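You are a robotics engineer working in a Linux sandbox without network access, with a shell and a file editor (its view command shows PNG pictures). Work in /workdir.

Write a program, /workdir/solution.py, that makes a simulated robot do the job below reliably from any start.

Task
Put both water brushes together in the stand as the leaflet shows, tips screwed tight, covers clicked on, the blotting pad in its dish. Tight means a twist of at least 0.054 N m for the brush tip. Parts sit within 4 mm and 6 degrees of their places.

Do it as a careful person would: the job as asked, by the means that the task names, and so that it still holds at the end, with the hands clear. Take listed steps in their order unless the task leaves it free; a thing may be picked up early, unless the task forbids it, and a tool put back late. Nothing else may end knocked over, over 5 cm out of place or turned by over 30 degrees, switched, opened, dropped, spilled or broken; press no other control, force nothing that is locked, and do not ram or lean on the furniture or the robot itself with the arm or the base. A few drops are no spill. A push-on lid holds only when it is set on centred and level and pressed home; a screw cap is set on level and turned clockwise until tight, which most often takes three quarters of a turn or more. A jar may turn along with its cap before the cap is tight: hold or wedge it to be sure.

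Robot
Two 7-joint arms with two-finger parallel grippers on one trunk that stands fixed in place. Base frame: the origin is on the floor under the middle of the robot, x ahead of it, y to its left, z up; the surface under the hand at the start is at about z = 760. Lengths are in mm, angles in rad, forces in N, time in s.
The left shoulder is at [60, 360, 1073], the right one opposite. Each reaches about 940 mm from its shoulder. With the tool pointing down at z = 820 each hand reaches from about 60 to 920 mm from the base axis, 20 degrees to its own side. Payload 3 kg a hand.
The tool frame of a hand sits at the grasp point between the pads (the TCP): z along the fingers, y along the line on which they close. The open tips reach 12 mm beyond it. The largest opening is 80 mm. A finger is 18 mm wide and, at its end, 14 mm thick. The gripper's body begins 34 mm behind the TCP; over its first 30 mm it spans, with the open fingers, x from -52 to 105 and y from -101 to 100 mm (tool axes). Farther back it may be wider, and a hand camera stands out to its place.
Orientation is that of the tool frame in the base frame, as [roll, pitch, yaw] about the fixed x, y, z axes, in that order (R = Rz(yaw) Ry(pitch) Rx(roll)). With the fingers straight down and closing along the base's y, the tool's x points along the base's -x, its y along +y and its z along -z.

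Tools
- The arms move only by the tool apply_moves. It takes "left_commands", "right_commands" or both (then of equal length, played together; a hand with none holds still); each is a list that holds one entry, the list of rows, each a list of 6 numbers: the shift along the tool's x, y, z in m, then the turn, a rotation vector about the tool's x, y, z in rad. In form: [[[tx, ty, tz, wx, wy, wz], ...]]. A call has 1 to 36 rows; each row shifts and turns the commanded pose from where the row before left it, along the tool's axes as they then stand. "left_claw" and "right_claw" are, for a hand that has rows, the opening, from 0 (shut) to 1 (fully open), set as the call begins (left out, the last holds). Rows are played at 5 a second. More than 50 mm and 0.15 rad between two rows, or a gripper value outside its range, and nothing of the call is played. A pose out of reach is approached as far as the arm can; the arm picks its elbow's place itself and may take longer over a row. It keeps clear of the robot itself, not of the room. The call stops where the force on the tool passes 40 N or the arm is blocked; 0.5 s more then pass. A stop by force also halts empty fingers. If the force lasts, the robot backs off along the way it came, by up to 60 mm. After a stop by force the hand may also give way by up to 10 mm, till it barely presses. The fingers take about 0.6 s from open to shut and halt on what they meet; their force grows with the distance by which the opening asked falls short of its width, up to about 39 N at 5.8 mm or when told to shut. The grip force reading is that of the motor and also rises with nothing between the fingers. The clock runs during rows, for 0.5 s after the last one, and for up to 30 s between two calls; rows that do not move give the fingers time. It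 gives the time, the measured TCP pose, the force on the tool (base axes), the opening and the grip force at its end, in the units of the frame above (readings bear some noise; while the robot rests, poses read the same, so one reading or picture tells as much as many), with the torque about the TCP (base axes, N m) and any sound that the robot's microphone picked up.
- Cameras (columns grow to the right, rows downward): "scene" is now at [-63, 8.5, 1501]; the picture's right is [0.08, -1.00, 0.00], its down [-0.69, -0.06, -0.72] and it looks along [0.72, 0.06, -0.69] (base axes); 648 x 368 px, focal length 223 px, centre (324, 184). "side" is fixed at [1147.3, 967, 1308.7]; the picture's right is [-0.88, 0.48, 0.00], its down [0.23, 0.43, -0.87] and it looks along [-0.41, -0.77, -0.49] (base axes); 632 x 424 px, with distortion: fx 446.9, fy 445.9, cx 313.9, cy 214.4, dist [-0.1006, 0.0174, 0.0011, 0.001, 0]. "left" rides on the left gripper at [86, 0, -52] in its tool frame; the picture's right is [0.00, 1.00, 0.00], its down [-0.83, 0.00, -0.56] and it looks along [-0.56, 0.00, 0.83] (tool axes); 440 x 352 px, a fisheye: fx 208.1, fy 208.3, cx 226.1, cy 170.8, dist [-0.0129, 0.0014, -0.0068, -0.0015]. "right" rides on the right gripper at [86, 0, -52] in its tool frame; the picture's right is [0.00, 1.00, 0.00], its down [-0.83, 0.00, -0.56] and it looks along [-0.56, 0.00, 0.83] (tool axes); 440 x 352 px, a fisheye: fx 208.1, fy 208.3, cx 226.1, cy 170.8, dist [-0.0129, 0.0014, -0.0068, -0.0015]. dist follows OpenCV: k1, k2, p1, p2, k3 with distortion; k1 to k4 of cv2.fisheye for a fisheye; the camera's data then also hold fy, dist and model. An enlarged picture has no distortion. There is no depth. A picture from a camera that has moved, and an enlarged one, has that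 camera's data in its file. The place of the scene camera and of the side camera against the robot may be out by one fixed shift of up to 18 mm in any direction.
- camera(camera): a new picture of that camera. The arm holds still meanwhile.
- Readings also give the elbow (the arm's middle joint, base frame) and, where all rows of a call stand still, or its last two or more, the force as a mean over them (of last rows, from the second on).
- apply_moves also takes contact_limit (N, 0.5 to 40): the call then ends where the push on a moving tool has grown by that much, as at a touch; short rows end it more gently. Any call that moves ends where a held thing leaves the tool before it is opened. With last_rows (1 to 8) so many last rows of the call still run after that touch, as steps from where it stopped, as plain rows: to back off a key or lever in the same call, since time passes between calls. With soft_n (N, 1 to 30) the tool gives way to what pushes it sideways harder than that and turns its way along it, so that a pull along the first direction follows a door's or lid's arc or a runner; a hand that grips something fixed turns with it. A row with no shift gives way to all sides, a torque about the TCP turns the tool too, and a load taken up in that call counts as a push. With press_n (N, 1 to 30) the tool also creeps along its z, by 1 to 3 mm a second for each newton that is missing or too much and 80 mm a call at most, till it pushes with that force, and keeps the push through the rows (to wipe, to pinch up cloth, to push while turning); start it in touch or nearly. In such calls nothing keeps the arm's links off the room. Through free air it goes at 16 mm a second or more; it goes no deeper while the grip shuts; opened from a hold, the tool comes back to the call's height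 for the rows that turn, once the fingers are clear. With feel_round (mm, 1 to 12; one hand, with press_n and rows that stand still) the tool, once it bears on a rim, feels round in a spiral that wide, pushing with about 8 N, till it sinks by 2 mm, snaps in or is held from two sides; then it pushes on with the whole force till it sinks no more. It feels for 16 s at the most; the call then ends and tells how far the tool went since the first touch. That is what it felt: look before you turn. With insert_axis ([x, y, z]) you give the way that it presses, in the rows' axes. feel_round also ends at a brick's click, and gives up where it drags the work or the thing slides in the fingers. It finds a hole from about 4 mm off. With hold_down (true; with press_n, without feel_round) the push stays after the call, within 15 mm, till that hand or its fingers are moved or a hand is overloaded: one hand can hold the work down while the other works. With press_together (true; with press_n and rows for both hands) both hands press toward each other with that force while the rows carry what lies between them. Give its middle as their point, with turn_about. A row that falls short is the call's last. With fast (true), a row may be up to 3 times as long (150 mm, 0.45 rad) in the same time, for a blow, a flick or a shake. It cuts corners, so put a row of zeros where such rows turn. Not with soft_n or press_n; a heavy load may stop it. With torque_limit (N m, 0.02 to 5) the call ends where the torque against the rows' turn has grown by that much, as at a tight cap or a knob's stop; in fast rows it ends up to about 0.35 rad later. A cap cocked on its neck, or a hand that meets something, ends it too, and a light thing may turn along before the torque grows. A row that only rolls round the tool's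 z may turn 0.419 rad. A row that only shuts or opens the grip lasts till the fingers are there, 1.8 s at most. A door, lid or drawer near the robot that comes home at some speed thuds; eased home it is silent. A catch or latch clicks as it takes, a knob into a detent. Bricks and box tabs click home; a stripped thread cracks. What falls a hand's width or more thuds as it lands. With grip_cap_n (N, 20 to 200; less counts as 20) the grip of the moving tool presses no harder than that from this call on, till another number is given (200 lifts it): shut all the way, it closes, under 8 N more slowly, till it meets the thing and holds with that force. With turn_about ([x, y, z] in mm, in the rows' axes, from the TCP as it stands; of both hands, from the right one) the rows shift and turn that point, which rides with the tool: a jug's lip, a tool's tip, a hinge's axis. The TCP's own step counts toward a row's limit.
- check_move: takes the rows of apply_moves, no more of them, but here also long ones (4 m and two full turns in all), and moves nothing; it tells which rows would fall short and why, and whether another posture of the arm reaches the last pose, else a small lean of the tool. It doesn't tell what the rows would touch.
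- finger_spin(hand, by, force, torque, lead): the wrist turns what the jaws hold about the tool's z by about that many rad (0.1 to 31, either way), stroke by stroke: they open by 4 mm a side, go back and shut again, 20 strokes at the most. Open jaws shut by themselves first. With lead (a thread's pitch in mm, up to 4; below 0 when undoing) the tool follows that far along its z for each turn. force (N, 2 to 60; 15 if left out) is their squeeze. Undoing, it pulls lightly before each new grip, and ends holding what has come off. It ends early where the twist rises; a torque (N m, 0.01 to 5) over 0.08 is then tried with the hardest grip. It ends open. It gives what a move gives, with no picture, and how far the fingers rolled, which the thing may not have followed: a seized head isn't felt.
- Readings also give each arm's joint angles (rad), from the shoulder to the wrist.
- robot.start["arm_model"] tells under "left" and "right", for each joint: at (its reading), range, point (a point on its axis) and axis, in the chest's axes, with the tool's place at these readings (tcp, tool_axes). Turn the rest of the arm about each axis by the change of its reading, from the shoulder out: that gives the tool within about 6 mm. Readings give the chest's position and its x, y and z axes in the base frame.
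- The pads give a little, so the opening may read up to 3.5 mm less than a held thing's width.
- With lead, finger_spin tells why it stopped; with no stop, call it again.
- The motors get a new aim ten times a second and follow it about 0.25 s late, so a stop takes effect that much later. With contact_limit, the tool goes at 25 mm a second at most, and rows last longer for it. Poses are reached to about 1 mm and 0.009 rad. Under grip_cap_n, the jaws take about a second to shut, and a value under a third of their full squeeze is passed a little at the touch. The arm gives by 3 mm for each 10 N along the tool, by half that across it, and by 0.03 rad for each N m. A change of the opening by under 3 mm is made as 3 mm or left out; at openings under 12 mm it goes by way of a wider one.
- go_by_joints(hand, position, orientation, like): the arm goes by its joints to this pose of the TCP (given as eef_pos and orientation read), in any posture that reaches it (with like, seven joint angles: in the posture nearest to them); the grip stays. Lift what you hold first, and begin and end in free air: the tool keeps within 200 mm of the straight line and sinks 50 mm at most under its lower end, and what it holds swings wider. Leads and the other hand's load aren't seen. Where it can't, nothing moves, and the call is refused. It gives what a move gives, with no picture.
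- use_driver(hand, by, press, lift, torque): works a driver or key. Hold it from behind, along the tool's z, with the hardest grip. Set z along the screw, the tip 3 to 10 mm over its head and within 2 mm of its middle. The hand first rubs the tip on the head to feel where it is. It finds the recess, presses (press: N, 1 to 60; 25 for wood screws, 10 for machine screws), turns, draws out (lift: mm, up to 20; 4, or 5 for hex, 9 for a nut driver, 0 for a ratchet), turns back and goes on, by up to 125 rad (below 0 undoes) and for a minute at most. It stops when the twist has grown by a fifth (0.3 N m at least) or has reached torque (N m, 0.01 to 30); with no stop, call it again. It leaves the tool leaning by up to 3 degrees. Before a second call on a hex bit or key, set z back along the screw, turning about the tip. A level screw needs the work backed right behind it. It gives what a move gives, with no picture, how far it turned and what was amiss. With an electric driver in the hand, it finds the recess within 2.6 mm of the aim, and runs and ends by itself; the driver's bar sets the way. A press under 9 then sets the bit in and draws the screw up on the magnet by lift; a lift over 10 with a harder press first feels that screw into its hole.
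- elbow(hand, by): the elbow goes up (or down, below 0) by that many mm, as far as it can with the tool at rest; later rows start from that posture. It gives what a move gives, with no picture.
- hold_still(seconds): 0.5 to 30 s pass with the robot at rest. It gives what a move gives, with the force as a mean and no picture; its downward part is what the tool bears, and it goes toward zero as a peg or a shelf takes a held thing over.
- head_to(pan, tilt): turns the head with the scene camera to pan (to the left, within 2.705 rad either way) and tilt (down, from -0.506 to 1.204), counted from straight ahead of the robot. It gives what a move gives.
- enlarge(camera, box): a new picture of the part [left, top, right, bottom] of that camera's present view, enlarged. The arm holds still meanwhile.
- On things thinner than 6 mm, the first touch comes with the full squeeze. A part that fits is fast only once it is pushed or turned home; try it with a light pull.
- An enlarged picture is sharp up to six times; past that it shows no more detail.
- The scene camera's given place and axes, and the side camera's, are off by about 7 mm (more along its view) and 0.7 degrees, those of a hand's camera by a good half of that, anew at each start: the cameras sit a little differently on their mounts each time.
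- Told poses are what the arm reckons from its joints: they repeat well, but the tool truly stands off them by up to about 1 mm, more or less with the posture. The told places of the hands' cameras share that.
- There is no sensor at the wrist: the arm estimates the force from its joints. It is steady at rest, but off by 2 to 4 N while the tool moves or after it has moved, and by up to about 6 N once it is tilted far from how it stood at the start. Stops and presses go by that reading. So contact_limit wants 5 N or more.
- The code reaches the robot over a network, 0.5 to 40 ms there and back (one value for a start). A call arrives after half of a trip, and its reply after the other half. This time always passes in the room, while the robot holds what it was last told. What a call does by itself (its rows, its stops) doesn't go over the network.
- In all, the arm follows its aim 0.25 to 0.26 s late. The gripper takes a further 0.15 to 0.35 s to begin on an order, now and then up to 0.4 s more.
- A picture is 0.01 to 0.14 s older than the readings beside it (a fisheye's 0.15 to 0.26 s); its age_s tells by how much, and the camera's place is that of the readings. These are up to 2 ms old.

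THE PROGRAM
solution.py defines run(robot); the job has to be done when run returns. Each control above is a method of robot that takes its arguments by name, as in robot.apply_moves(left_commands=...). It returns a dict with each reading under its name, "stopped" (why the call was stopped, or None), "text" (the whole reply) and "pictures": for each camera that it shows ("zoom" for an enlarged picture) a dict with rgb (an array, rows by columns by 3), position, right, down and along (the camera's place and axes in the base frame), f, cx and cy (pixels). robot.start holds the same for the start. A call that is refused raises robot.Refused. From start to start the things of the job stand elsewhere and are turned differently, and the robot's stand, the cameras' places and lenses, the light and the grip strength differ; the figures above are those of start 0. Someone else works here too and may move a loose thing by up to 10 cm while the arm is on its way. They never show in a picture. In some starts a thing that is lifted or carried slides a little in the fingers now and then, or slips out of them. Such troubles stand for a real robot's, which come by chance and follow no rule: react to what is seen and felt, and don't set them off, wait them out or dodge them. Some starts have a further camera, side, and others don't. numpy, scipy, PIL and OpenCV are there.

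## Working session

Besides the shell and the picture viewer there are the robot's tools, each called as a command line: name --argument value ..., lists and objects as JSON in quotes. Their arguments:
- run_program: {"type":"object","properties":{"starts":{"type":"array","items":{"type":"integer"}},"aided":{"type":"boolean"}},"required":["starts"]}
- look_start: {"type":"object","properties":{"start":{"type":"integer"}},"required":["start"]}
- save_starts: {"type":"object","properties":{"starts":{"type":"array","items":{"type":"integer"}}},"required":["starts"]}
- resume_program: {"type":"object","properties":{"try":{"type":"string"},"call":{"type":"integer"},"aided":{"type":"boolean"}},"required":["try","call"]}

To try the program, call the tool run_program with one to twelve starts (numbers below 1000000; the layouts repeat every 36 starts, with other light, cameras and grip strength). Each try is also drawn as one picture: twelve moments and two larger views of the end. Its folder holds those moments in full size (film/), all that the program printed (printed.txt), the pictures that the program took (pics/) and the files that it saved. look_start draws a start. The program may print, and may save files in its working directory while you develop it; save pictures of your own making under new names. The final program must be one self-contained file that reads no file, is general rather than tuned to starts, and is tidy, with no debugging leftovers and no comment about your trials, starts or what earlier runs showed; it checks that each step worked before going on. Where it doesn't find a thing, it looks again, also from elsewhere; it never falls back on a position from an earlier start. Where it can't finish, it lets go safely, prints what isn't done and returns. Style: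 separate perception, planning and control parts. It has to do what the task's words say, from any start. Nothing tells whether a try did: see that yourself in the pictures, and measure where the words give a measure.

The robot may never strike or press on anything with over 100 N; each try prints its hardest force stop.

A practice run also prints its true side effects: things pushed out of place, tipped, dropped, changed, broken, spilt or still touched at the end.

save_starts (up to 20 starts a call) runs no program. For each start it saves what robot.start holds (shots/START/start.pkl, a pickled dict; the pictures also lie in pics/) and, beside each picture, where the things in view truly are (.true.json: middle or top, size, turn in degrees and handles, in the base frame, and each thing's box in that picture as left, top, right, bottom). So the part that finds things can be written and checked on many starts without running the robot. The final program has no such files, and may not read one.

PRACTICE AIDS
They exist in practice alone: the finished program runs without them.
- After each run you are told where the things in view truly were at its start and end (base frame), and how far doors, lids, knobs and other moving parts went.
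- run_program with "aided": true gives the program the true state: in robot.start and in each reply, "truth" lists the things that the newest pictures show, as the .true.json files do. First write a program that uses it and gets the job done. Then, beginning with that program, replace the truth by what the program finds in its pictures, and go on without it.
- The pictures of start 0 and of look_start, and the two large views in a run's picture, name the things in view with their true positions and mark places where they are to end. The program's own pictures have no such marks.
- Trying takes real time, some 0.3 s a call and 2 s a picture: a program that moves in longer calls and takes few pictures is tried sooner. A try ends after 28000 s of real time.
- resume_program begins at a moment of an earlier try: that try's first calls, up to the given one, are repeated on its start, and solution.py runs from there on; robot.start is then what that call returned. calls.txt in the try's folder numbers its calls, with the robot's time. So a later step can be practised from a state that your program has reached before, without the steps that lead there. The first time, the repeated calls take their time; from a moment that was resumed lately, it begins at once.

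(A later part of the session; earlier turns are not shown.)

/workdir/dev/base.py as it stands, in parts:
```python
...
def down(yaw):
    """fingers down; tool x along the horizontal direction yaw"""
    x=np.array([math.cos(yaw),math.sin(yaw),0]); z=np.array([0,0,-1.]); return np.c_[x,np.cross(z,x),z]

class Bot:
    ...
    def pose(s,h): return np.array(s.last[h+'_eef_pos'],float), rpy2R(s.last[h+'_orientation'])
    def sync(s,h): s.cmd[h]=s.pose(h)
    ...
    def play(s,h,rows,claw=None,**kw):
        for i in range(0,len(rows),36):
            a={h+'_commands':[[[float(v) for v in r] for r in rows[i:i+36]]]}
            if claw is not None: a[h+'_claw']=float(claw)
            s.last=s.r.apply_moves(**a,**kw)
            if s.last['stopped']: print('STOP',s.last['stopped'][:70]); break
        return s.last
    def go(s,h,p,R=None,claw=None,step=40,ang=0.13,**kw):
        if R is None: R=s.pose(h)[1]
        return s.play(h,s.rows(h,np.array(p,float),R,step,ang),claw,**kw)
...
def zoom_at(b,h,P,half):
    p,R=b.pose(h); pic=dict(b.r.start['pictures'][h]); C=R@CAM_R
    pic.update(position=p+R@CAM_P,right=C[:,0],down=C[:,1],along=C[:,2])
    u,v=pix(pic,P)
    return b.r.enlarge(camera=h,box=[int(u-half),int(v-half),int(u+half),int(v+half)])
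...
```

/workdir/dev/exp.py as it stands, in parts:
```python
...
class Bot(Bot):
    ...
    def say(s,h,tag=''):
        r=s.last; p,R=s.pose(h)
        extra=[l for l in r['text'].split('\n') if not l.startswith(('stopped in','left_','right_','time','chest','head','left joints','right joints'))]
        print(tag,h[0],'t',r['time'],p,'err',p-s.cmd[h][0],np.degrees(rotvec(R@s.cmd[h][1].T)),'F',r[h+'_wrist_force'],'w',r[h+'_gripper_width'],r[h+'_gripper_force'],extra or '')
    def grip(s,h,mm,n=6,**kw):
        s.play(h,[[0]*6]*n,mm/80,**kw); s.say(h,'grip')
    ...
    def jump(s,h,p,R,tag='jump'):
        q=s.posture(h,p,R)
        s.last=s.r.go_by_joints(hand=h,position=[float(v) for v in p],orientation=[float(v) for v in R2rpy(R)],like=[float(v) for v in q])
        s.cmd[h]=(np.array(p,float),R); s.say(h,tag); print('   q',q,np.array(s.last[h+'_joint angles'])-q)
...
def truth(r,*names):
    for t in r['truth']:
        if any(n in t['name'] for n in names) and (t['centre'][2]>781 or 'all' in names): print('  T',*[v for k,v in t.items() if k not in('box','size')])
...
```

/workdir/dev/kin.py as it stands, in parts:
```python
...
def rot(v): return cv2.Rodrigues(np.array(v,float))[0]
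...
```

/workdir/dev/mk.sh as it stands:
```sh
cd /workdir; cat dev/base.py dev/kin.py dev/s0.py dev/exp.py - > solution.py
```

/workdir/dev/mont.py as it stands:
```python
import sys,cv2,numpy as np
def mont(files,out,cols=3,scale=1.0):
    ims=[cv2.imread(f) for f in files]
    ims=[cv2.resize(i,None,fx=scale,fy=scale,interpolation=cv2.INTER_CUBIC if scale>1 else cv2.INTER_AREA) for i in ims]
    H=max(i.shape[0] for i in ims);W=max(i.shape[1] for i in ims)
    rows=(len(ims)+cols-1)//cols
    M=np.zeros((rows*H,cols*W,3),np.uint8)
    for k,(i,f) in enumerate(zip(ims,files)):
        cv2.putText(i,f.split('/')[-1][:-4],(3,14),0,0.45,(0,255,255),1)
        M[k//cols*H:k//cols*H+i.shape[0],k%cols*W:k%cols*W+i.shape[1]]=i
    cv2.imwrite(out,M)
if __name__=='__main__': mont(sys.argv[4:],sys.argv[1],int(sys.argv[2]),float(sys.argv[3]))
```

resume_program --try "009_start0" --call 41 --aided true

```text
start 0: the program ran to its end; ended at 84 s after 11 calls; force stops 0; side effects: none; picture: runs/010_start0/film.png
truly, at the start (base frame, mm): blotting pad middle [789.0, 183.0, 777.0], turned 61.0 degrees; brush barrel middle [740.0, 180.0, 780.0], turned -180.0 degrees; brush barrel middle [740.0, -120.0, 780.0], turned 0.0 degrees; brush tip middle [646.0, -179.0, 771.0], turned -100.0 degrees; brush cover middle [746.0, 266.0, 770.0], turned 135.0 degrees; brush tip middle [794.0, -154.0, 770.0], turned 19.0 degrees; brush cover middle [620.0, -64.0, 773.0], turned 37.0 degrees; brush stand middle [730.0, 27.0, 783.0], turned -90.0 degrees; project board middle [700.0, 30.0, 770.0], turned -90.0 degrees; blank white card middle [867.0, -166.0, 765.0], its own corners [[825.0, -222.0, 765.0], [907.0, -223.0, 765.0], [909.0, -110.0, 765.0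], [827.0, -109.0, 765.0]], 100% lying open; sponge middle [880.0, -325.0, 776.0]; water brush middle [864.0, 81.0, 772.0], turned 146.0 degrees; water brush leaflet middle [668.0, 528.0, 893.0], turned -89.0 degrees; terry cloth middle [994.0, -68.0, 772.0], its own corners [[1006.0, 27.0, 768.0], [979.0, -119.0, 768.0], [981.0, -202.0, 772.0], [955.0, 9.0, 781.0]], 52% lying open; ink mixing dish middle [1005.0, -285.0, 773.0], turned -90.0 degrees; brush head middle [920.0, 122.0, 772.0], turned 150.0 degrees
truly, at the end (base frame, mm): blotting pad middle [731.0, -24.0, 785.0], turned 0.0 degrees; brush barrel middle [740.0, 179.0, 780.0], turned -180.0 degrees; brush barrel middle [730.0, 30.0, 821.0], turned 90.0 degrees; brush tip middle [646.0, -179.0, 771.0], turned -100.0 degrees; brush cover middle [746.0, 266.0, 770.0], turned 135.0 degrees; brush tip middle [799.0, 66.0, 769.0], turned -39.0 degrees; brush cover middle [620.0, -64.0, 773.0], turned 38.0 degrees; brush stand middle [730.0, 26.0, 783.0], turned -90.0 degrees; project board middle [700.0, 30.0, 770.0], turned -90.0 degrees; water brush middle [865.0, 81.0, 772.0], turned 152.0 degrees; pen cap middle [896.0, 200.0, 771.0], turned -103.0 degrees; brush head middle [920.0, 122.0, 772.0], turned 155.0 degrees; pen cap middle [906.0, 211.0, 771.0], turned 74.0 degrees; pen cap middle [886.0, 246.0, 771.0], turned -105.0 degrees; pen cap middle [910.0, 225.0, 771.0], turned -95.0 degrees; pen cap middle [903.0, 254.0, 771.0], turned 72.0 degrees
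STOP stopped in row 6 (right hand): the force on the tool changed by as muc
 r t 70.2 [727.8  30.  878.3] err [ 1.2  0.6 13. ] [-0.    0.    0.17] F [-0.5, 3.9, 4.5] w 14.7 39.1 
  T brush barrel [730.0, 30.0, 821.0] 90.0 0 [774.0, 869.0]
  T brush tip [730.0, 30.0, 898.0] -171.0 2 [869.0, 927.0]
grip r t 72.3 [727.3  29.8 878.4] err [-0.5 -0.2  0.1] [ 0.01  0.   -0.11] F [-0.9, 3.7, 2.1] w 27.7 0.0 
  T brush barrel [730.0, 30.0, 821.0] 90.0 0 [774.0, 869.0]
 r t 73.7 [668.   19.2 891.1] err [-0.65 -0.25 -0.01] [-0.    0.   -0.06] F [2.2, 3.4, 1.2] w 27.7 0.1 
  T brush barrel [730.0, 30.0, 821.0] 90.0 0 [774.0, 869.0]
jump r t 78.0 [730.4  10.1 978.8] err [ 0.2   0.15 -0.2 ] [ 0.03 -0.   -0.09] F [-1.1, 1.5, 1.6] w 27.7 0.0 
   q [ 0.56  0.82 -0.08  1.07  0.06  1.25  0.48] [-0.01  0.    0.02 -0.   -0.02  0.    0.01]
 r t 79.4 [730.5  29.8 939.1] err [ 0.3  -0.15  0.1 ] [-0.09  0.   -0.09] F [-1.4, 0.8, 1.9] w 27.7 0.1 
 r t 83.7 [730.2  30.2 883.3] err [ 0.    0.25 -0.7 ] [-0.09  0.   -0.09] F [-0.4, -0.9, 0.5] w 27.7 0.1 
  T brush barrel [730.0, 30.0, 821.0] 90.0 0 [774.0, 869.0]
```

```bash
cd /workdir; python3 dev/mont.py pics/c.png 3 1 $(ls runs/010_start0/pics/*zoom.png | head -3)
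```

```text
(no output)
```

View /workdir/pics/c.png

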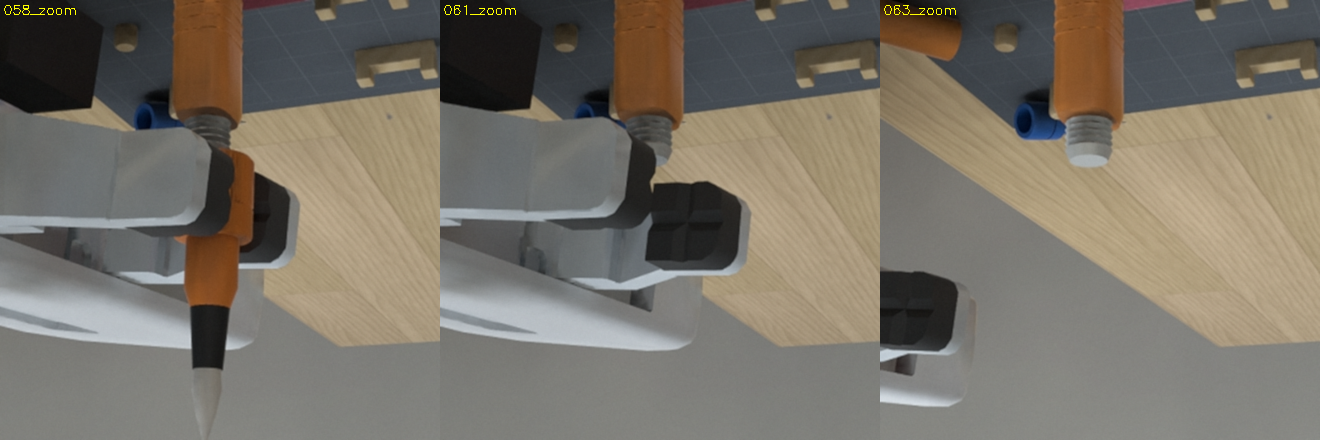

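```bash
cd /workdir; bash dev/mk.sh <<'E'
def run(robot):
    b=Bot(robot)
    H=np.array([730.2,29.95,800.3]); N=H+[0,0,68.7]
    p,R=b.pose('right')
    ax=[float(v) for v in R.T@-Z]
    r=b.play('right',[[0]*6]*5,press_n=8,feel_round=2,insert_axis=ax); b.say('right'); b.sync('right')
    truth(zoom_at(b,'left',N+[0,0,15],90),'barrel','tip')
E
```

```text
(no output)
```

resume_program --try "010_start0" --call 42 --aided true

```text
start 0: the program ran to its end; ended at 87 s after 2 calls; force stops 0; side effects: wb orange tip is still touched; picture: runs/011_start0/film.png
truly, at the start (base frame, mm): blotting pad middle [789.0, 183.0, 777.0], turned 61.0 degrees; brush barrel middle [740.0, 180.0, 780.0], turned -180.0 degrees; brush barrel middle [740.0, -120.0, 780.0], turned 0.0 degrees; brush tip middle [646.0, -179.0, 771.0], turned -100.0 degrees; brush cover middle [746.0, 266.0, 770.0], turned 135.0 degrees; brush tip middle [794.0, -154.0, 770.0], turned 19.0 degrees; brush cover middle [620.0, -64.0, 773.0], turned 37.0 degrees; brush stand middle [730.0, 27.0, 783.0], turned -90.0 degrees; project board middle [700.0, 30.0, 770.0], turned -90.0 degrees; blank white card middle [867.0, -166.0, 765.0], its own corners [[825.0, -222.0, 765.0], [907.0, -223.0, 765.0], [909.0, -110.0, 765.0], [827.0, -109.0, 765.0]], 100% lying open; sponge middle [880.0, -325.0, 776.0]; water brush middle [864.0, 81.0, 772.0], turned 146.0 degrees; water brush leaflet middle [668.0, 528.0, 893.0], turned -89.0 degrees; terry cloth middle [994.0, -68.0, 772.0], its own corners [[1006.0, 27.0, 768.0], [979.0, -119.0, 768.0], [981.0, -202.0, 772.0], [955.0, 9.0, 781.0]], 52% lying open; ink mixing dish middle [1005.0, -285.0, 773.0], turned -90.0 degrees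; brush head middle [920.0, 122.0, 772.0], turned 150.0 degrees
truly, at the end (base frame, mm): blotting pad middle [731.0, -24.0, 785.0], turned 0.0 degrees; brush barrel middle [740.0, 179.0, 780.0], turned -180.0 degrees; brush barrel middle [731.0, 31.0, 821.0], turned 90.0 degrees; brush tip middle [646.0, -179.0, 771.0], turned -101.0 degrees; brush cover middle [746.0, 266.0, 770.0], turned 135.0 degrees; brush tip middle [732.0, 31.0, 897.0], turned -172.0 degrees; brush cover middle [620.0, -64.0, 773.0], turned 38.0 degrees; brush stand middle [730.0, 26.0, 783.0], turned -90.0 degrees; project board middle [700.0, 30.0, 770.0], turned -90.0 degrees; water brush middle [864.0, 81.0, 772.0], turned 146.0 degrees; brush head middle [920.0, 122.0, 772.0], turned 150.0 degrees; pen cap middle [896.0, 200.0, 771.0], turned -103.0 degrees; pen cap middle [886.0, 246.0, 771.0], turned -105.0 degrees; pen cap middle [903.0, 254.0, 771.0], turned 72.0 degrees; blank white card middle [867.0, -166.0, 765.0], its own corners [[825.0, -222.0, 765.0], [907.0, -223.0, 765.0], [909.0, -110.0, 765.0], [827.0, -109.0, 765.0]], 100% lying open; melon brush pen middle [949.0, 186.0, 770.0], turned -103.0 degrees
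 r t 87.4 [729.4  30.6 878. ] err [ 1.5  0.7 -0.2] [ 0.22 -0.48 -1.14] F [-1.0, 3.9, 12.0] w 14.7 39.1 ['the right tool went since the first touch: [1.4, 0.5, 0.0]']
  T brush barrel [731.0, 31.0, 821.0] 90.0 1 [773.0, 869.0]
  T brush tip [732.0, 31.0, 897.0] -172.0 3 [869.0, 926.0]
```

```bash
cd /workdir; bash dev/mk.sh <<'E'
def run(robot):
    b=Bot(robot)
    H=np.array([730.2,29.95,800.3]); N=H+[0,0,68.7]
    p,R=b.pose('right')
    R=rot([0,math.radians(3),0])@R
    for dx,dy in ((0,0),(-.7,0),(-1.4,0),(-.7,.6),(-.7,-.6),(0.7,0)):
        b.go('right',p+[dx,dy,-3],R,step=2)
        b.go('right',p+[dx,dy,-18],R,step=.7,contact_limit=7,tag=f'{dx},{dy}')
        truth(zoom_at(b,'left',N+[0,0,10],50),'barrel','tip')
        b.go('right',b.cmd['right'][0]*[1,1,0]+[0,0,p[2]],R,step=2)
E
```

```text
(no output)
```

resume_program --try "010_start0" --call 41 --aided true

```text
start 0: the program ran to its end; ended at 113 s after 24 calls; force stops 0; side effects: wb orange tip is still touched; picture: runs/012_start0/film.png
truly, at the start (base frame, mm): blotting pad middle [789.0, 183.0, 777.0], turned 61.0 degrees; brush barrel middle [740.0, 180.0, 780.0], turned -180.0 degrees; brush barrel middle [740.0, -120.0, 780.0], turned 0.0 degrees; brush tip middle [646.0, -179.0, 771.0], turned -100.0 degrees; brush cover middle [746.0, 266.0, 770.0], turned 135.0 degrees; brush tip middle [794.0, -154.0, 770.0], turned 19.0 degrees; brush cover middle [620.0, -64.0, 773.0], turned 37.0 degrees; brush stand middle [730.0, 27.0, 783.0], turned -90.0 degrees; project board middle [700.0, 30.0, 770.0], turned -90.0 degrees; blank white card middle [867.0, -166.0, 765.0], its own corners [[825.0, -222.0, 765.0], [907.0, -223.0, 765.0], [909.0, -110.0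, 765.0], [827.0, -109.0, 765.0]], 100% lying open; sponge middle [880.0, -325.0, 776.0]; water brush middle [864.0, 81.0, 772.0], turned 146.0 degrees; water brush leaflet middle [668.0, 528.0, 893.0], turned -89.0 degrees; terry cloth middle [994.0, -68.0, 772.0], its own corners [[1006.0, 27.0, 768.0], [979.0, -119.0, 768.0], [981.0, -202.0, 772.0], [955.0, 9.0, 781.0]], 52% lying open; ink mixing dish middle [1005.0, -285.0, 773.0], turned -90.0 degrees; brush head middle [920.0, 122.0, 772.0], turned 150.0 degrees
truly, at the end (base frame, mm): blotting pad middle [731.0, -24.0, 785.0], turned 0.0 degrees; brush barrel middle [740.0, 180.0, 780.0], turned -180.0 degrees; brush barrel middle [730.0, 31.0, 832.0], turned 90.0 degrees; brush tip middle [646.0, -178.0, 771.0], turned -102.0 degrees; brush cover middle [746.0, 266.0, 770.0], turned 135.0 degrees; brush tip middle [730.0, 30.0, 904.0], turned -171.0 degrees; brush cover middle [620.0, -64.0, 773.0], turned 38.0 degrees; brush stand middle [730.0, 27.0, 783.0], turned -90.0 degrees; project board middle [700.0, 30.0, 770.0], turned -90.0 degrees; water brush middle [864.0, 81.0, 772.0], turned 146.0 degrees; pen cap middle [896.0, 200.0, 771.0], turned -103.0 degrees; brush head middle [920.0, 122.0, 772.0], turned 150.0 degrees; pen cap middle [886.0, 246.0, 771.0], turned -105.0 degrees; pen cap middle [903.0, 254.0, 771.0], turned 72.0 degrees; melon brush pen middle [949.0, 186.0, 770.0], turned -103.0 degrees; blank white card middle [867.0, -166.0, 765.0], its own corners [[825.0, -222.0, 765.0], [907.0, -223.0, 765.0], [909.0, -110.0, 765.0], [827.0, -109.0, 765.0]], 100% lying open
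.5 -0.4 -0.2] [ 0.04 -0.05  0.09] F [0.9, 1.8, 2.9] w 14.7 39.0 
STOP stopped in row 19 (right hand): the force on the tool changed by as mu
-0.7,0 r t 81.3 [726.8  29.6 873.8] err [0.9 0.2 6.5] [-0.08  0.03 -0.03] F [-0.8, 2.7, 4.7] w 14.7 38.7 
  T brush barrel [730.0, 31.0, 821.0] 90.0 1 [774.0, 869.0]
  T brush tip [730.0, 30.0, 893.0] -171.0 1 [864.0, 922.0]
 r t 83.4 [726.4  28.9 884.9] err [-0.4 -0.7 -0.4] [ 0.33 -0.01 -0.02] F [0.6, 1.5, 1.0] w 14.7 39.3 
 r t 84.8 [725.   28.8 882.2] err [-0.2 -0.6 -0.1] [ 0.35 -0.37 -0.02] F [2.7, 1.3, 3.4] w 14.7 39.3 
STOP stopped in row 17 (right hand): the force on the tool changed by as mu
-1.4,0 r t 88.8 [725.5  29.1 873.9] err [ 0.3 -0.3  6.6] [0.32 0.04 0.1 ] F [-1.0, 2.5, 4.8] w 14.7 39.0 
  T brush barrel [729.0, 30.0, 821.0] 90.0 1 [774.0, 869.0]
  T brush tip [729.0, 30.0, 893.0] -171.0 1 [864.0, 922.0]
 r t 91.0 [725.5  29.2 885.3] err [0.  0.1 0. ] [ 0.23  0.13 -0.42] F [1.7, 3.1, 1.1] w 14.7 39.0 
 r t 92.3 [725.5  29.8 882.7] err [-0.4 -0.2  0.4] [-0.09  0.15 -0.49] F [1.1, 0.4, 3.1] w 14.7 38.9 
STOP stopped in row 14 (right hand): the force on the tool changed by as mu
-0.7,0.6 r t 95.7 [726.1  30.  874.1] err [0.2 0.  6.8] [-0.09  0.33 -0.48] F [-0.1, 2.0, 5.9] w 14.7 39.2 
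  T brush barrel [729.0, 31.0, 821.0] 90.0 0 [774.0, 869.0]
  T brush tip [729.0, 31.0, 893.0] -172.0 0 [864.0, 922.0]
 r t 97.9 [725.4  30.1 885.6] err [-0.7  0.1  0.3] [-0.1  -0.15  0.08] F [0.5, 2.8, -2.1] w 14.7 38.7 
 r t 99.2 [725.7  28.9 881.8] err [-0.2  0.1 -0.5] [-0.02 -0.19 -0.03] F [-0.1, 3.7, 3.3] w 14.7 39.3 
STOP stopped in row 18 (right hand): the force on the tool changed by as mu
-0.7,-0.6 r t 103.3 [726.3  29.1 873.8] err [0.4 0.3 6.5] [-0.04 -0.19  0.03] F [-0.8, 3.8, 5.1] w 14.7 39.8 
  T brush barrel [730.0, 30.0, 821.0] 90.0 0 [774.0, 869.0]
  T brush tip [730.0, 30.0, 893.0] -171.0 0 [864.0, 922.0]
 r t 105.5 [725.7  29.2 884.7] err [-0.6  0.1 -0.6] [-0.03 -0.19  0.03] F [-0.6, 3.8, 1.9] w 14.7 38.6 
 r t 106.8 [726.5  29.3 882.5] err [-0.8 -0.1  0.2] [-0.02 -0.07 -0.03] F [0.7, 3.8, 2.2] w 14.7 39.0 
STOP stopped in row 16 (right hand): the force on the tool changed by as mu
0.7,0 r t 110.5 [727.2  29.4 873.8] err [-0.1  0.   6.5] [-0.05 -0.08  0.09] F [-2.1, 1.6, 3.1] w 14.7 38.8 
  T brush barrel [730.0, 31.0, 821.0] 90.0 0 [774.0, 869.0]
  T brush tip [731.0, 30.0, 893.0] -171.0 0 [864.0, 922.0]
 r t 112.7 [726.9  29.  884.4] err [-0.3 -0.4 -0.9] [ 0.38 -0.12 -0.02] F [0.7, 4.8, 1.1] w 14.7 39.2
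```

```bash
cd /workdir; cat runs/012_start0/printed.txt | cut -c1-170; python3 dev/mont.py pics/c.png 3 .8 runs/012_start0/pics/*zoom.png
```

```text
 r t 69.7 [727.3  29.5 882.6] err [0.7 0.1 0.3] [-0.2  -0.29  0.08] F [-0.1, 2.8, 2.4] w 14.7 38.8 
STOP stopped in row 16 (right hand): the force on the tool changed by as mu
0,0 r t 73.5 [727.8  29.2 873.9] err [ 1.2 -0.2  6.6] [-0.25 -0.31  0.19] F [-0.8, 2.9, 6.2] w 14.7 38.8 
  T brush barrel [731.0, 30.0, 821.0] 90.0 1 [774.0, 869.0]
  T brush tip [731.0, 30.0, 893.0] -171.0 1 [864.0, 922.0]
 r t 75.7 [727.7  29.1 885. ] err [-0.1 -0.1 -0.3] [-0.04  0.28  0.09] F [0.0, 2.0, -0.5] w 14.7 38.8 
 r t 77.0 [726.4  29.  882.1] err [ 0.5 -0.4 -0.2] [ 0.04 -0.05  0.09] F [0.9, 1.8, 2.9] w 14.7 39.0 
STOP stopped in row 19 (right hand): the force on the tool changed by as mu
-0.7,0 r t 81.3 [726.8  29.6 873.8] err [0.9 0.2 6.5] [-0.08  0.03 -0.03] F [-0.8, 2.7, 4.7] w 14.7 38.7 
  T brush barrel [730.0, 31.0, 821.0] 90.0 1 [774.0, 869.0]
  T brush tip [730.0, 30.0, 893.0] -171.0 1 [864.0, 922.0]
 r t 83.4 [726.4  28.9 884.9] err [-0.4 -0.7 -0.4] [ 0.33 -0.01 -0.02] F [0.6, 1.5, 1.0] w 14.7 39.3 
 r t 84.8 [725.   28.8 882.2] err [-0.2 -0.6 -0.1] [ 0.35 -0.37 -0.02] F [2.7, 1.3, 3.4] w 14.7 39.3 
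STOP stopped in row 17 (right hand): the force on the tool changed by as mu
-1.4,0 r t 88.8 [725.5  29.1 873.9] err [ 0.3 -0.3  6.6] [0.32 0.04 0.1 ] F [-1.0, 2.5, 4.8] w 14.7 39.0 
  T brush barrel [729.0, 30.0, 821.0] 90.0 1 [774.0, 869.0]
  T brush tip [729.0, 30.0, 893.0] -171.0 1 [864.0, 922.0]
 r t 91.0 [725.5  29.2 885.3] err [0.  0.1 0. ] [ 0.23  0.13 -0.42] F [1.7, 3.1, 1.1] w 14.7 39.0 
 r t 92.3 [725.5  29.8 882.7] err [-0.4 -0.2  0.4] [-0.09  0.15 -0.49] F [1.1, 0.4, 3.1] w 14.7 38.9 
STOP stopped in row 14 (right hand): the force on the tool changed by as mu
-0.7,0.6 r t 95.7 [726.1  30.  874.1] err [0.2 0.  6.8] [-0.09  0.33 -0.48] F [-0.1, 2.0, 5.9] w 14.7 39.2 
  T brush barrel [729.0, 31.0, 821.0] 90.0 0 [774.0, 869.0]
  T brush tip [729.0, 31.0, 893.0] -172.0 0 [864.0, 922.0]
 r t 97.9 [725.4  30.1 885.6] err [-0.7  0.1  0.3] [-0.1  -0.15  0.08] F [0.5, 2.8, -2.1] w 14.7 38.7 
 r t 99.2 [725.7  28.9 881.8] err [-0.2  0.1 -0.5] [-0.02 -0.19 -0.03] F [-0.1, 3.7, 3.3] w 14.7 39.3 
STOP stopped in row 18 (right hand): the force on the tool changed by as mu
-0.7,-0.6 r t 103.3 [726.3  29.1 873.8] err [0.4 0.3 6.5] [-0.04 -0.19  0.03] F [-0.8, 3.8, 5.1] w 14.7 39.8 
  T brush barrel [730.0, 30.0, 821.0] 90.0 0 [774.0, 869.0]
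  T brush tip [730.0, 30.0, 893.0] -171.0 0 [864.0, 922.0]
 r t 105.5 [725.7  29.2 884.7] err [-0.6  0.1 -0.6] [-0.03 -0.19  0.03] F [-0.6, 3.8, 1.9] w 14.7 38.6 
 r t 106.8 [726.5  29.3 882.5] err [-0.8 -0.1  0.2] [-0.02 -0.07 -0.03] F [0.7, 3.8, 2.2] w 14.7 39.0 
STOP stopped in row 16 (right hand): the force on the tool changed by as mu
0.7,0 r t 110.5 [727.2  29.4 873.8] err [-0.1  0.   6.5] [-0.05 -0.08  0.09] F [-2.1, 1.6, 3.1] w 14.7 38.8 
  T brush barrel [730.0, 31.0, 821.0] 90.0 0 [774.0, 869.0]
  T brush tip [731.0, 30.0, 893.0] -171.0 0 [864.0, 922.0]
 r t 112.7 [726.9  29.  884.4] err [-0.3 -0.4 -0.9] [ 0.38 -0.12 -0.02] F [0.7, 4.8, 1.1] w 14.7 39.2 
```

```bash
cd /workdir; sed -n 42,48p runs/012_start0/calls.txt; bash dev/mk.sh <<'E'
def run(robot):
    b=Bot(robot)
    H=np.array([730.2,29.95,800.3]); N=H+[0,0,68.7]
    b.grip('right',28)
    truth(zoom_at(b,'left',N+[0,0,15],90),'barrel','tip')
    p,R=b.pose('right')
    b.go('right',p-R[:,2]*60+[0,0,20])
    truth(zoom_at(b,'left',N+[0,0,15],90),'barrel','tip')
    R=down(math.radians(180))
    b.jump('right',N+[0,-20,110],R)
    b.go('right',N+[0,0,70],R)
    b.go('right',N+[0,0,10],R,step=3,contact_limit=6)
    truth(zoom_at(b,'left',N+[0,0,25],90),'barrel','tip')
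    zoom_at(b,'right',N+[0,0,15],60)
E
```

```text
42 69.7 s apply_moves
43 73.5 s apply_moves
44 73.5 s enlarge
45 75.7 s apply_moves
46 77.0 s apply_moves
47 81.3 s apply_moves
48 81.3 s enlarge
```

resume_program --try "012_start0" --call 47 --aided true

```text
start 0: the program ran to its end; ended at 95 s after 9 calls; force stops 0; side effects: wb orange tip is still touched; picture: runs/013_start0/film.png
truly, at the start (base frame, mm): blotting pad middle [789.0, 183.0, 777.0], turned 61.0 degrees; brush barrel middle [740.0, 180.0, 780.0], turned -180.0 degrees; brush barrel middle [740.0, -120.0, 780.0], turned 0.0 degrees; brush tip middle [646.0, -179.0, 771.0], turned -100.0 degrees; brush cover middle [746.0, 266.0, 770.0], turned 135.0 degrees; brush tip middle [794.0, -154.0, 770.0], turned 19.0 degrees; brush cover middle [620.0, -64.0, 773.0], turned 37.0 degrees; brush stand middle [730.0, 27.0, 783.0], turned -90.0 degrees; project board middle [700.0, 30.0, 770.0], turned -90.0 degrees; blank white card middle [867.0, -166.0, 765.0], its own corners [[825.0, -222.0, 765.0], [907.0, -223.0, 765.0], [909.0, -110.0, 765.0], [827.0, -109.0, 765.0]], 100% lying open; sponge middle [880.0, -325.0, 776.0]; water brush middle [864.0, 81.0, 772.0], turned 146.0 degrees; water brush leaflet middle [668.0, 528.0, 893.0], turned -89.0 degrees; terry cloth middle [994.0, -68.0, 772.0], its own corners [[1006.0, 27.0, 768.0], [979.0, -119.0, 768.0], [981.0, -202.0, 772.0], [955.0, 9.0, 781.0]], 52% lying open; ink mixing dish middle [1005.0, -285.0, 773.0], turned -90.0 degrees; brush head middle [920.0, 122.0, 772.0], turned 150.0 degrees
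truly, at the end (base frame, mm): blotting pad middle [731.0, -24.0, 785.0], turned 0.0 degrees; brush barrel middle [740.0, 180.0, 780.0], turned -180.0 degrees; brush barrel middle [729.0, 30.0, 821.0], turned 93.0 degrees; brush tip middle [646.0, -179.0, 771.0], turned -100.0 degrees; brush cover middle [746.0, 266.0, 770.0], turned 135.0 degrees; brush tip middle [729.0, 30.0, 893.0], turned -169.0 degrees; brush cover middle [620.0, -64.0, 773.0], turned 38.0 degrees; brush stand middle [730.0, 27.0, 783.0], turned -90.0 degrees; project board middle [700.0, 30.0, 770.0], turned -90.0 degrees; water brush middle [864.0, 81.0, 772.0], turned 146.0 degrees; pen cap middle [896.0, 200.0, 771.0], turned -103.0 degrees; brush head middle [920.0, 122.0, 772.0], turned 150.0 degrees; pen cap middle [906.0, 211.0, 771.0], turned 74.0 degrees; pen cap middle [886.0, 246.0, 771.0], turned -105.0 degrees; pen cap middle [910.0, 225.0, 771.0], turned -95.0 degrees; pen cap middle [903.0, 254.0, 771.0], turned 72.0 degrees
grip r t 83.2 [725.7  29.5 873.8] err [-1.2 -0.2  0.1] [0.47 0.11 0.07] F [0.6, 3.4, 2.6] w 27.7 0.0 
  T brush barrel [730.0, 30.0, 821.0] 93.0 0 [774.0, 869.0]
  T brush tip [730.0, 30.0, 893.0] -169.0 0 [865.0, 922.0]
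 r t 84.6 [665.6  19.2 889.5] err [-1.14  0.01 -0.16] [ 0.49  0.17 -0.15] F [0.2, 1.9, 1.9] w 27.7 0.1 
  T brush barrel [730.0, 30.0, 821.0] 93.0 0 [774.0, 869.0]
  T brush tip [730.0, 30.0, 893.0] -169.0 0 [865.0, 922.0]
jump r t 89.0 [730.6  10.  979.3] err [0.4  0.05 0.3 ] [-0.09  0.23 -0.09] F [-0.4, 1.1, -0.3] w 27.7 0.1 
   q [ 0.61  0.82 -0.17  1.07  0.13  1.25  0.45] [-0.01  0.    0.02 -0.01 -0.02  0.01  0.01]
 r t 90.3 [729.7  29.9 938.6] err [-0.5  -0.05 -0.4 ] [-0.09  0.11 -0.02] F [1.2, -0.5, 0.7] w 27.7 0.1 
STOP stopped in row 20 (right hand): the force on the tool changed by as mu
 r t 94.8 [730.1  30.4 887.3] err [-0.1   0.45  8.3 ] [-0.09  0.11 -0.02] F [-0.3, 0.9, 3.6] w 27.7 0.0 
  T brush barrel [729.0, 30.0, 821.0] 93.0 0 [774.0, 869.0]
  T brush tip [729.0, 30.0, 893.0] -169.0 0 [865.0, 922.0]
```

```bash
cd /workdir; python3 dev/mont.py pics/c.png 4 1 runs/013_start0/pics/*zoom.png
```

```text
(no output)
```

View /workdir/pics/c.png

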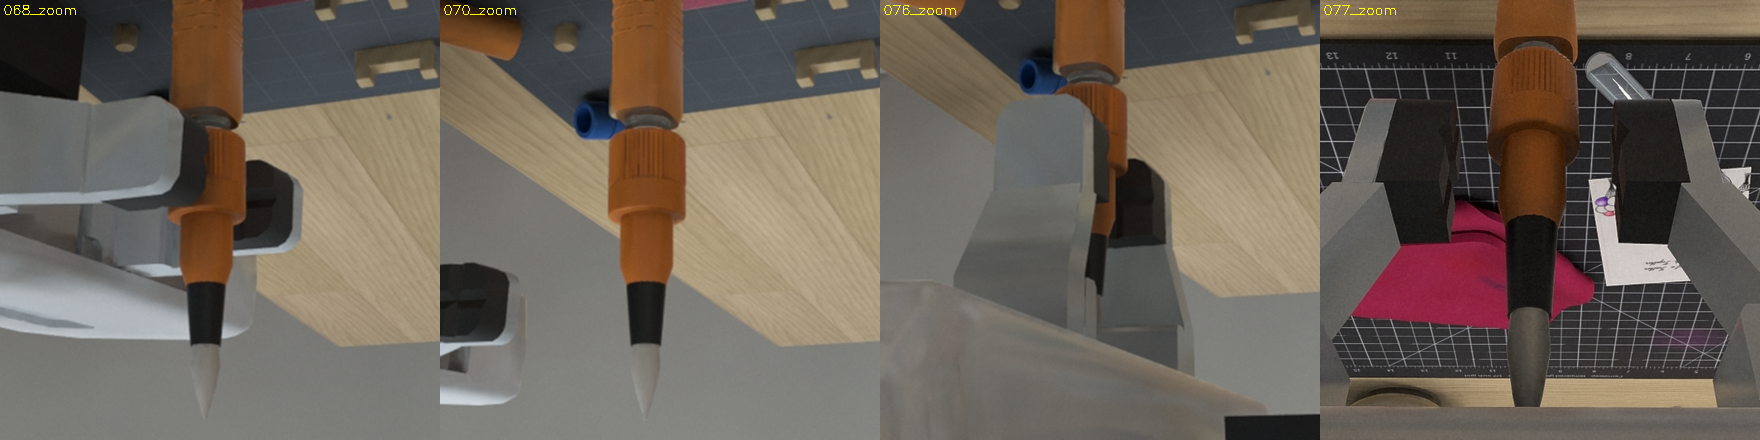

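```bash
cd /workdir; tail -4 runs/013_start0/calls.txt; bash dev/mk.sh <<'E'
def run(robot):
    b=Bot(robot)
    H=np.array([730.2,29.95,800.3]); N=H+[0,0,68.7]
    p,R=b.pose('right')
    b.go('right',[729.8,30,889.3],R)
    for i in range(4):
        b.last=robot.finger_spin(hand='right',by=6.28,force=15,torque=0.07,lead=2); b.sync('right'); b.say('right','spin'); print(b.last['right_torque'],b.last['stopped'])
        truth(zoom_at(b,'left',N+[0,0,5],50),'barrel','tip','stand')
E
```

```text
53 90.3 s apply_moves
54 94.8 s apply_moves
55 94.8 s enlarge
56 94.8 s enlarge
```

resume_program --try "013_start0" --call 54 --aided true

```text
start 0: the program ran to its end; ended at 199 s after 9 calls; force stops 0; side effects: none; picture: runs/014_start0/film.png
truly, at the start (base frame, mm): blotting pad middle [789.0, 183.0, 777.0], turned 61.0 degrees; brush barrel middle [740.0, 180.0, 780.0], turned -180.0 degrees; brush barrel middle [740.0, -120.0, 780.0], turned 0.0 degrees; brush tip middle [646.0, -179.0, 771.0], turned -100.0 degrees; brush cover middle [746.0, 266.0, 770.0], turned 135.0 degrees; brush tip middle [794.0, -154.0, 770.0], turned 19.0 degrees; brush cover middle [620.0, -64.0, 773.0], turned 37.0 degrees; brush stand middle [730.0, 27.0, 783.0], turned -90.0 degrees; project board middle [700.0, 30.0, 770.0], turned -90.0 degrees; blank white card middle [867.0, -166.0, 765.0], its own corners [[825.0, -222.0, 765.0], [907.0, -223.0, 765.0], [909.0, -110.0, 765.0], [827.0, -109.0, 765.0]], 100% lying open; sponge middle [880.0, -325.0, 776.0]; water brush middle [864.0, 81.0, 772.0], turned 146.0 degrees; water brush leaflet middle [668.0, 528.0, 893.0], turned -89.0 degrees; terry cloth middle [994.0, -68.0, 772.0], its own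 corners [[1006.0, 27.0, 768.0], [979.0, -119.0, 768.0], [981.0, -202.0, 772.0], [955.0, 9.0, 781.0]], 52% lying open; ink mixing dish middle [1005.0, -285.0, 773.0], turned -90.0 degrees; brush head middle [920.0, 122.0, 772.0], turned 150.0 degrees
truly, at the end (base frame, mm): blotting pad middle [731.0, -24.0, 785.0], turned 0.0 degrees; brush barrel middle [740.0, 180.0, 780.0], turned -180.0 degrees; brush barrel middle [730.0, 30.0, 821.0], turned 84.0 degrees; brush tip middle [646.0, -179.0, 771.0], turned -105.0 degrees; brush cover middle [746.0, 266.0, 770.0], turned 135.0 degrees; brush tip middle [730.0, 30.0, 889.0], turned -173.0 degrees; brush cover middle [620.0, -64.0, 773.0], turned 38.0 degrees; brush stand middle [730.0, 27.0, 783.0], turned -90.0 degrees; project board middle [700.0, 30.0, 770.0], turned -90.0 degrees; water brush middle [864.0, 81.0, 772.0], turned 146.0 degrees; pen cap middle [896.0, 200.0, 771.0], turned -103.0 degrees; brush head middle [920.0, 122.0, 772.0], turned 150.0 degrees; pen cap middle [906.0, 211.0, 771.0], turned 74.0 degrees; pen cap middle [886.0, 246.0, 771.0], turned -105.0 degrees; pen cap middle [910.0, 225.0, 771.0], turned -95.0 degrees; pen cap middle [903.0, 254.0, 771.0], turned 72.0 degrees
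 r t 95.9 [729.5  29.6 888.8] err [-0.3 -0.4 -0.5] [0. 0. 0.] F [0.5, 0.3, -0.3] w 27.7 0.0 
spin r t 125.8 [729.5  29.9 887.9] err [0. 0. 0.] [0. 0. 0.] F [-1.0, 0.8, 1.0] w 24.9 0.0 ['fingers rolled: 6.283', 'strokes: 3']
[-0.03, -0.23, -0.04] None
  T brush barrel [730.0, 30.0, 821.0] 84.0 0 [774.0, 869.0]
  T brush tip [730.0, 30.0, 892.0] -164.0 0 [863.0, 920.0]
  T brush stand [730.0, 27.0, 783.0] -90.0 0 [766.0, 800.0]
spin r t 155.9 [729.8  30.2 886.6] err [0. 0. 0.] [0. 0. 0.] F [0.5, 0.8, 2.7] w 24.4 0.1 ['fingers rolled: 6.283', 'strokes: 3']
[-0.36, 0.01, -0.11] None
  T brush barrel [730.0, 30.0, 821.0] 84.0 0 [774.0, 869.0]
  T brush tip [730.0, 30.0, 890.0] -161.0 0 [862.0, 919.0]
  T brush stand [730.0, 27.0, 783.0] -90.0 0 [766.0, 800.0]
spin r t 185.9 [728.8  29.2 885.3] err [0. 0. 0.] [0. 0. 0.] F [0.4, 0.3, 0.1] w 24.6 0.0 ['fingers rolled: 6.283', 'strokes: 3']
[-0.03, 0.06, -0.14] None
  T brush barrel [730.0, 30.0, 821.0] 87.0 0 [774.0, 869.0]
  T brush tip [730.0, 30.0, 889.0] -154.0 0 [860.0, 917.0]
  T brush stand [730.0, 27.0, 783.0] -90.0 0 [766.0, 800.0]
spin r t 198.5 [728.9  29.4 885.2] err [0. 0. 0.] [0. 0. 0.] F [-0.6, 1.2, 0.6] w 24.6 0.0 ['fingers rolled: 0.209', 'strokes: 2', 'stopped: the twist at the wrist rose to the torque asked for']
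[-0.21, -0.01, -0.22] the twist at the wrist rose to the torque asked for
  T brush barrel [730.0, 30.0, 821.0] 84.0 0 [774.0, 869.0]
  T brush tip [730.0, 30.0, 889.0] -173.0 0 [860.0, 917.0]
  T brush stand [730.0, 27.0, 783.0] -90.0 0 [766.0, 800.0]
```

```bash
cd /workdir; cat runs/014_start0/printed.txt; python3 dev/mont.py pics/c.png 4 1 runs/014_start0/pics/*zoom.png
```

```text
 r t 95.9 [729.5  29.6 888.8] err [-0.3 -0.4 -0.5] [0. 0. 0.] F [0.5, 0.3, -0.3] w 27.7 0.0 
spin r t 125.8 [729.5  29.9 887.9] err [0. 0. 0.] [0. 0. 0.] F [-1.0, 0.8, 1.0] w 24.9 0.0 ['fingers rolled: 6.283', 'strokes: 3']
[-0.03, -0.23, -0.04] None
  T brush barrel [730.0, 30.0, 821.0] 84.0 0 [774.0, 869.0]
  T brush tip [730.0, 30.0, 892.0] -164.0 0 [863.0, 920.0]
  T brush stand [730.0, 27.0, 783.0] -90.0 0 [766.0, 800.0]
spin r t 155.9 [729.8  30.2 886.6] err [0. 0. 0.] [0. 0. 0.] F [0.5, 0.8, 2.7] w 24.4 0.1 ['fingers rolled: 6.283', 'strokes: 3']
[-0.36, 0.01, -0.11] None
  T brush barrel [730.0, 30.0, 821.0] 84.0 0 [774.0, 869.0]
  T brush tip [730.0, 30.0, 890.0] -161.0 0 [862.0, 919.0]
  T brush stand [730.0, 27.0, 783.0] -90.0 0 [766.0, 800.0]
spin r t 185.9 [728.8  29.2 885.3] err [0. 0. 0.] [0. 0. 0.] F [0.4, 0.3, 0.1] w 24.6 0.0 ['fingers rolled: 6.283', 'strokes: 3']
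[-0.03, 0.06, -0.14] None
  T brush barrel [730.0, 30.0, 821.0] 87.0 0 [774.0, 869.0]
  T brush tip [730.0, 30.0, 889.0] -154.0 0 [860.0, 917.0]
  T brush stand [730.0, 27.0, 783.0] -90.0 0 [766.0, 800.0]
spin r t 198.5 [728.9  29.4 885.2] err [0. 0. 0.] [0. 0. 0.] F [-0.6, 1.2, 0.6] w 24.6 0.0 ['fingers rolled: 0.209', 'strokes: 2', 'stopped: the twist at the wrist rose to the torque asked for']
[-0.21, -0.01, -0.22] the twist at the wrist rose to the torque asked for
  T brush barrel [730.0, 30.0, 821.0] 84.0 0 [774.0, 869.0]
  T brush tip [730.0, 30.0, 889.0] -173.0 0 [860.0, 917.0]
  T brush stand [730.0, 27.0, 783.0] -90.0 0 [766.0, 800.0]
```

View /workdir/pics/c.png

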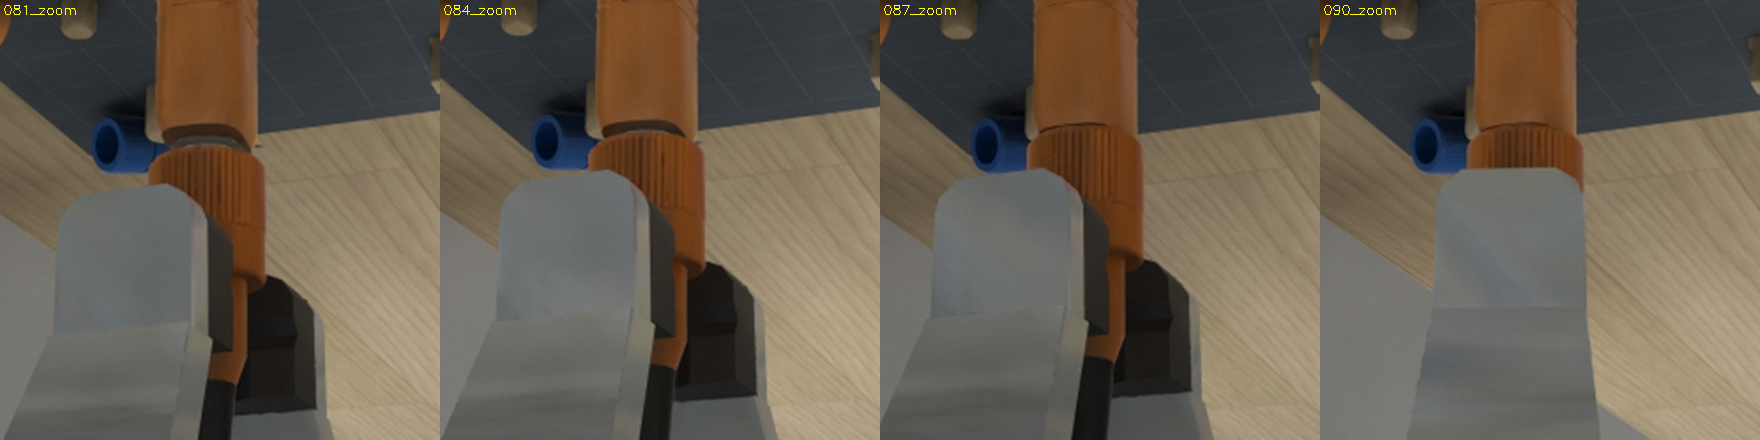

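```bash
cd /workdir; tail -2 runs/014_start0/calls.txt; bash dev/mk.sh <<'E'
def run(robot):
    b=Bot(robot)
    H=np.array([730.2,29.95,800.3]); N=H+[0,0,68.7]
    for tq in (0.07,0.08,0.1,0.13,0.17,0.22,0.3,0.45):
        b.last=robot.finger_spin(hand='right',by=2,force=15,torque=tq,lead=1.5); b.sync('right'); b.say('right',f'spin {tq}')
        truth(zoom_at(b,'left',N+[0,0,5],50),'barrel','tip','stand')
E
```

```text
62 198.5 s finger_spin
63 198.6 s enlarge
```

resume_program --try "014_start0" --call 62 --aided true

```text
start 0: the program ran to its end; ended at 336 s after 16 calls; force stops 0; side effects: none; picture: runs/015_start0/film.png
truly, at the start (base frame, mm): blotting pad middle [789.0, 183.0, 777.0], turned 61.0 degrees; brush barrel middle [740.0, 180.0, 780.0], turned -180.0 degrees; brush barrel middle [740.0, -120.0, 780.0], turned 0.0 degrees; brush tip middle [646.0, -179.0, 771.0], turned -100.0 degrees; brush cover middle [746.0, 266.0, 770.0], turned 135.0 degrees; brush tip middle [794.0, -154.0, 770.0], turned 19.0 degrees; brush cover middle [620.0, -64.0, 773.0], turned 37.0 degrees; brush stand middle [730.0, 27.0, 783.0], turned -90.0 degrees; project board middle [700.0, 30.0, 770.0], turned -90.0 degrees; blank white card middle [867.0, -166.0, 765.0], its own corners [[825.0, -222.0, 765.0], [907.0, -223.0, 765.0], [909.0, -110.0, 765.0], [827.0, -109.0, 765.0]], 100% lying open; sponge middle [880.0, -325.0, 776.0]; water brush middle [864.0, 81.0, 772.0], turned 146.0 degrees; water brush leaflet middle [668.0, 528.0, 893.0], turned -89.0 degrees; terry cloth middle [994.0, -68.0, 772.0], its own corners [[1006.0, 27.0, 768.0], [979.0, -119.0, 768.0], [981.0, -202.0, 772.0], [955.0, 9.0, 781.0]], 52% lying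 open; ink mixing dish middle [1005.0, -285.0, 773.0], turned -90.0 degrees; brush head middle [920.0, 122.0, 772.0], turned 150.0 degrees
truly, at the end (base frame, mm): blotting pad middle [731.0, -24.0, 785.0], turned 0.0 degrees; brush barrel middle [740.0, 180.0, 780.0], turned 180.0 degrees; brush barrel middle [730.0, 30.0, 821.0], turned 88.0 degrees; brush tip middle [645.0, -179.0, 771.0], turned -109.0 degrees; brush cover middle [746.0, 267.0, 770.0], turned 135.0 degrees; brush tip middle [730.0, 30.0, 889.0], turned -174.0 degrees; brush cover middle [620.0, -64.0, 773.0], turned 38.0 degrees; brush stand middle [730.0, 27.0, 783.0], turned -90.0 degrees; project board middle [700.0, 30.0, 770.0], turned -90.0 degrees; water brush middle [864.0, 81.0, 772.0], turned 146.0 degrees; pen cap middle [896.0, 200.0, 771.0], turned -103.0 degrees; brush head middle [920.0, 122.0, 772.0], turned 150.0 degrees; pen cap middle [906.0, 211.0, 771.0], turned 74.0 degrees; pen cap middle [886.0, 246.0, 771.0], turned -105.0 degrees; pen cap middle [910.0, 225.0, 771.0], turned -95.0 degrees; pen cap middle [903.0, 254.0, 771.0], turned 72.0 degrees
.0, 27.0, 783.0] -90.0 0 [766.0, 800.0]
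spin 0.08 r t 222.7 [728.5  30.6 885.4] err [0. 0. 0.] [0. 0. 0.] F [-0.6, 1.1, 0.2] w 24.6 0.0 ['fingers rolled: 0.035', 'strokes: 2', 'stopped: the twist at the wrist rose to the torque asked for']
  T brush barrel [730.0, 30.0, 821.0] 84.0 0 [774.0, 869.0]
  T brush tip [730.0, 30.0, 889.0] -177.0 0 [860.0, 917.0]
  T brush stand [730.0, 27.0, 783.0] -90.0 0 [766.0, 800.0]
spin 0.1 r t 234.9 [728.4  30.6 885.5] err [0. 0. 0.] [0. 0. 0.] F [-2.3, 0.6, -0.1] w 24.9 0.1 ['fingers rolled: 0.035', 'strokes: 2', 'stopped: the twist at the wrist rose to the torque asked for']
  T brush barrel [730.0, 30.0, 821.0] 84.0 0 [774.0, 869.0]
  T brush tip [730.0, 30.0, 889.0] -177.0 0 [860.0, 917.0]
  T brush stand [730.0, 27.0, 783.0] -90.0 0 [766.0, 800.0]
spin 0.13 r t 253.6 [728.4  30.7 885.7] err [0. 0. 0.] [0. 0. 0.] F [-0.1, 0.5, -0.5] w 24.9 0.0 ['fingers rolled: 0.157', 'strokes: 2', 'stopped: the twist at the wrist rose to the torque asked for']
  T brush barrel [730.0, 30.0, 821.0] 87.0 0 [774.0, 869.0]
  T brush tip [730.0, 30.0, 889.0] -175.0 0 [860.0, 917.0]
  T brush stand [730.0, 27.0, 783.0] -90.0 0 [766.0, 800.0]
spin 0.17 r t 268.8 [728.6  30.6 885.8] err [0. 0. 0.] [0. 0. 0.] F [2.7, 0.9, 1.3] w 24.4 0.0 ['fingers rolled: 0.593', 'strokes: 2', 'stopped: the twist at the wrist rose to the torque asked for']
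  T brush barrel [729.0, 30.0, 821.0] 88.0 0 [774.0, 869.0]
  T brush tip [729.0, 30.0, 889.0] -174.0 0 [860.0, 917.0]
  T brush stand [730.0, 27.0, 783.0] -90.0 0 [766.0, 800.0]
spin 0.22 r t 291.6 [729.3  30.1 886. ] err [0. 0. 0.] [0. 0. 0.] F [-2.4, 1.1, 1.5] w 23.8 0.0 ['fingers rolled: 2.007', 'strokes: 2']
  T brush barrel [730.0, 30.0, 821.0] 86.0 0 [774.0, 869.0]
  T brush tip [730.0, 30.0, 889.0] -176.0 0 [860.0, 917.0]
  T brush stand [730.0, 27.0, 783.0] -90.0 0 [766.0, 800.0]
spin 0.3 r t 314.5 [729.6  29.9 886.3] err [0. 0. 0.] [0. 0. 0.] F [0.6, 0.0, 0.7] w 24.6 0.1 ['fingers rolled: 2.007', 'strokes: 2']
  T brush barrel [730.0, 30.0, 821.0] 86.0 0 [774.0, 869.0]
  T brush tip [730.0, 30.0, 889.0] -176.0 0 [860.0, 917.0]
  T brush stand [730.0, 27.0, 783.0] -90.0 0 [766.0, 800.0]
spin 0.45 r t 335.8 [729.   29.9 886.7] err [0. 0. 0.] [0. 0. 0.] F [-0.6, -0.8, 0.3] w 24.6 0.0 ['fingers rolled: 2.007', 'strokes: 2']
  T brush barrel [730.0, 30.0, 821.0] 88.0 0 [774.0, 869.0]
  T brush tip [730.0, 30.0, 889.0] -174.0 0 [860.0, 917.0]
  T brush stand [730.0, 27.0, 783.0] -90.0 0 [766.0, 800.0]
```

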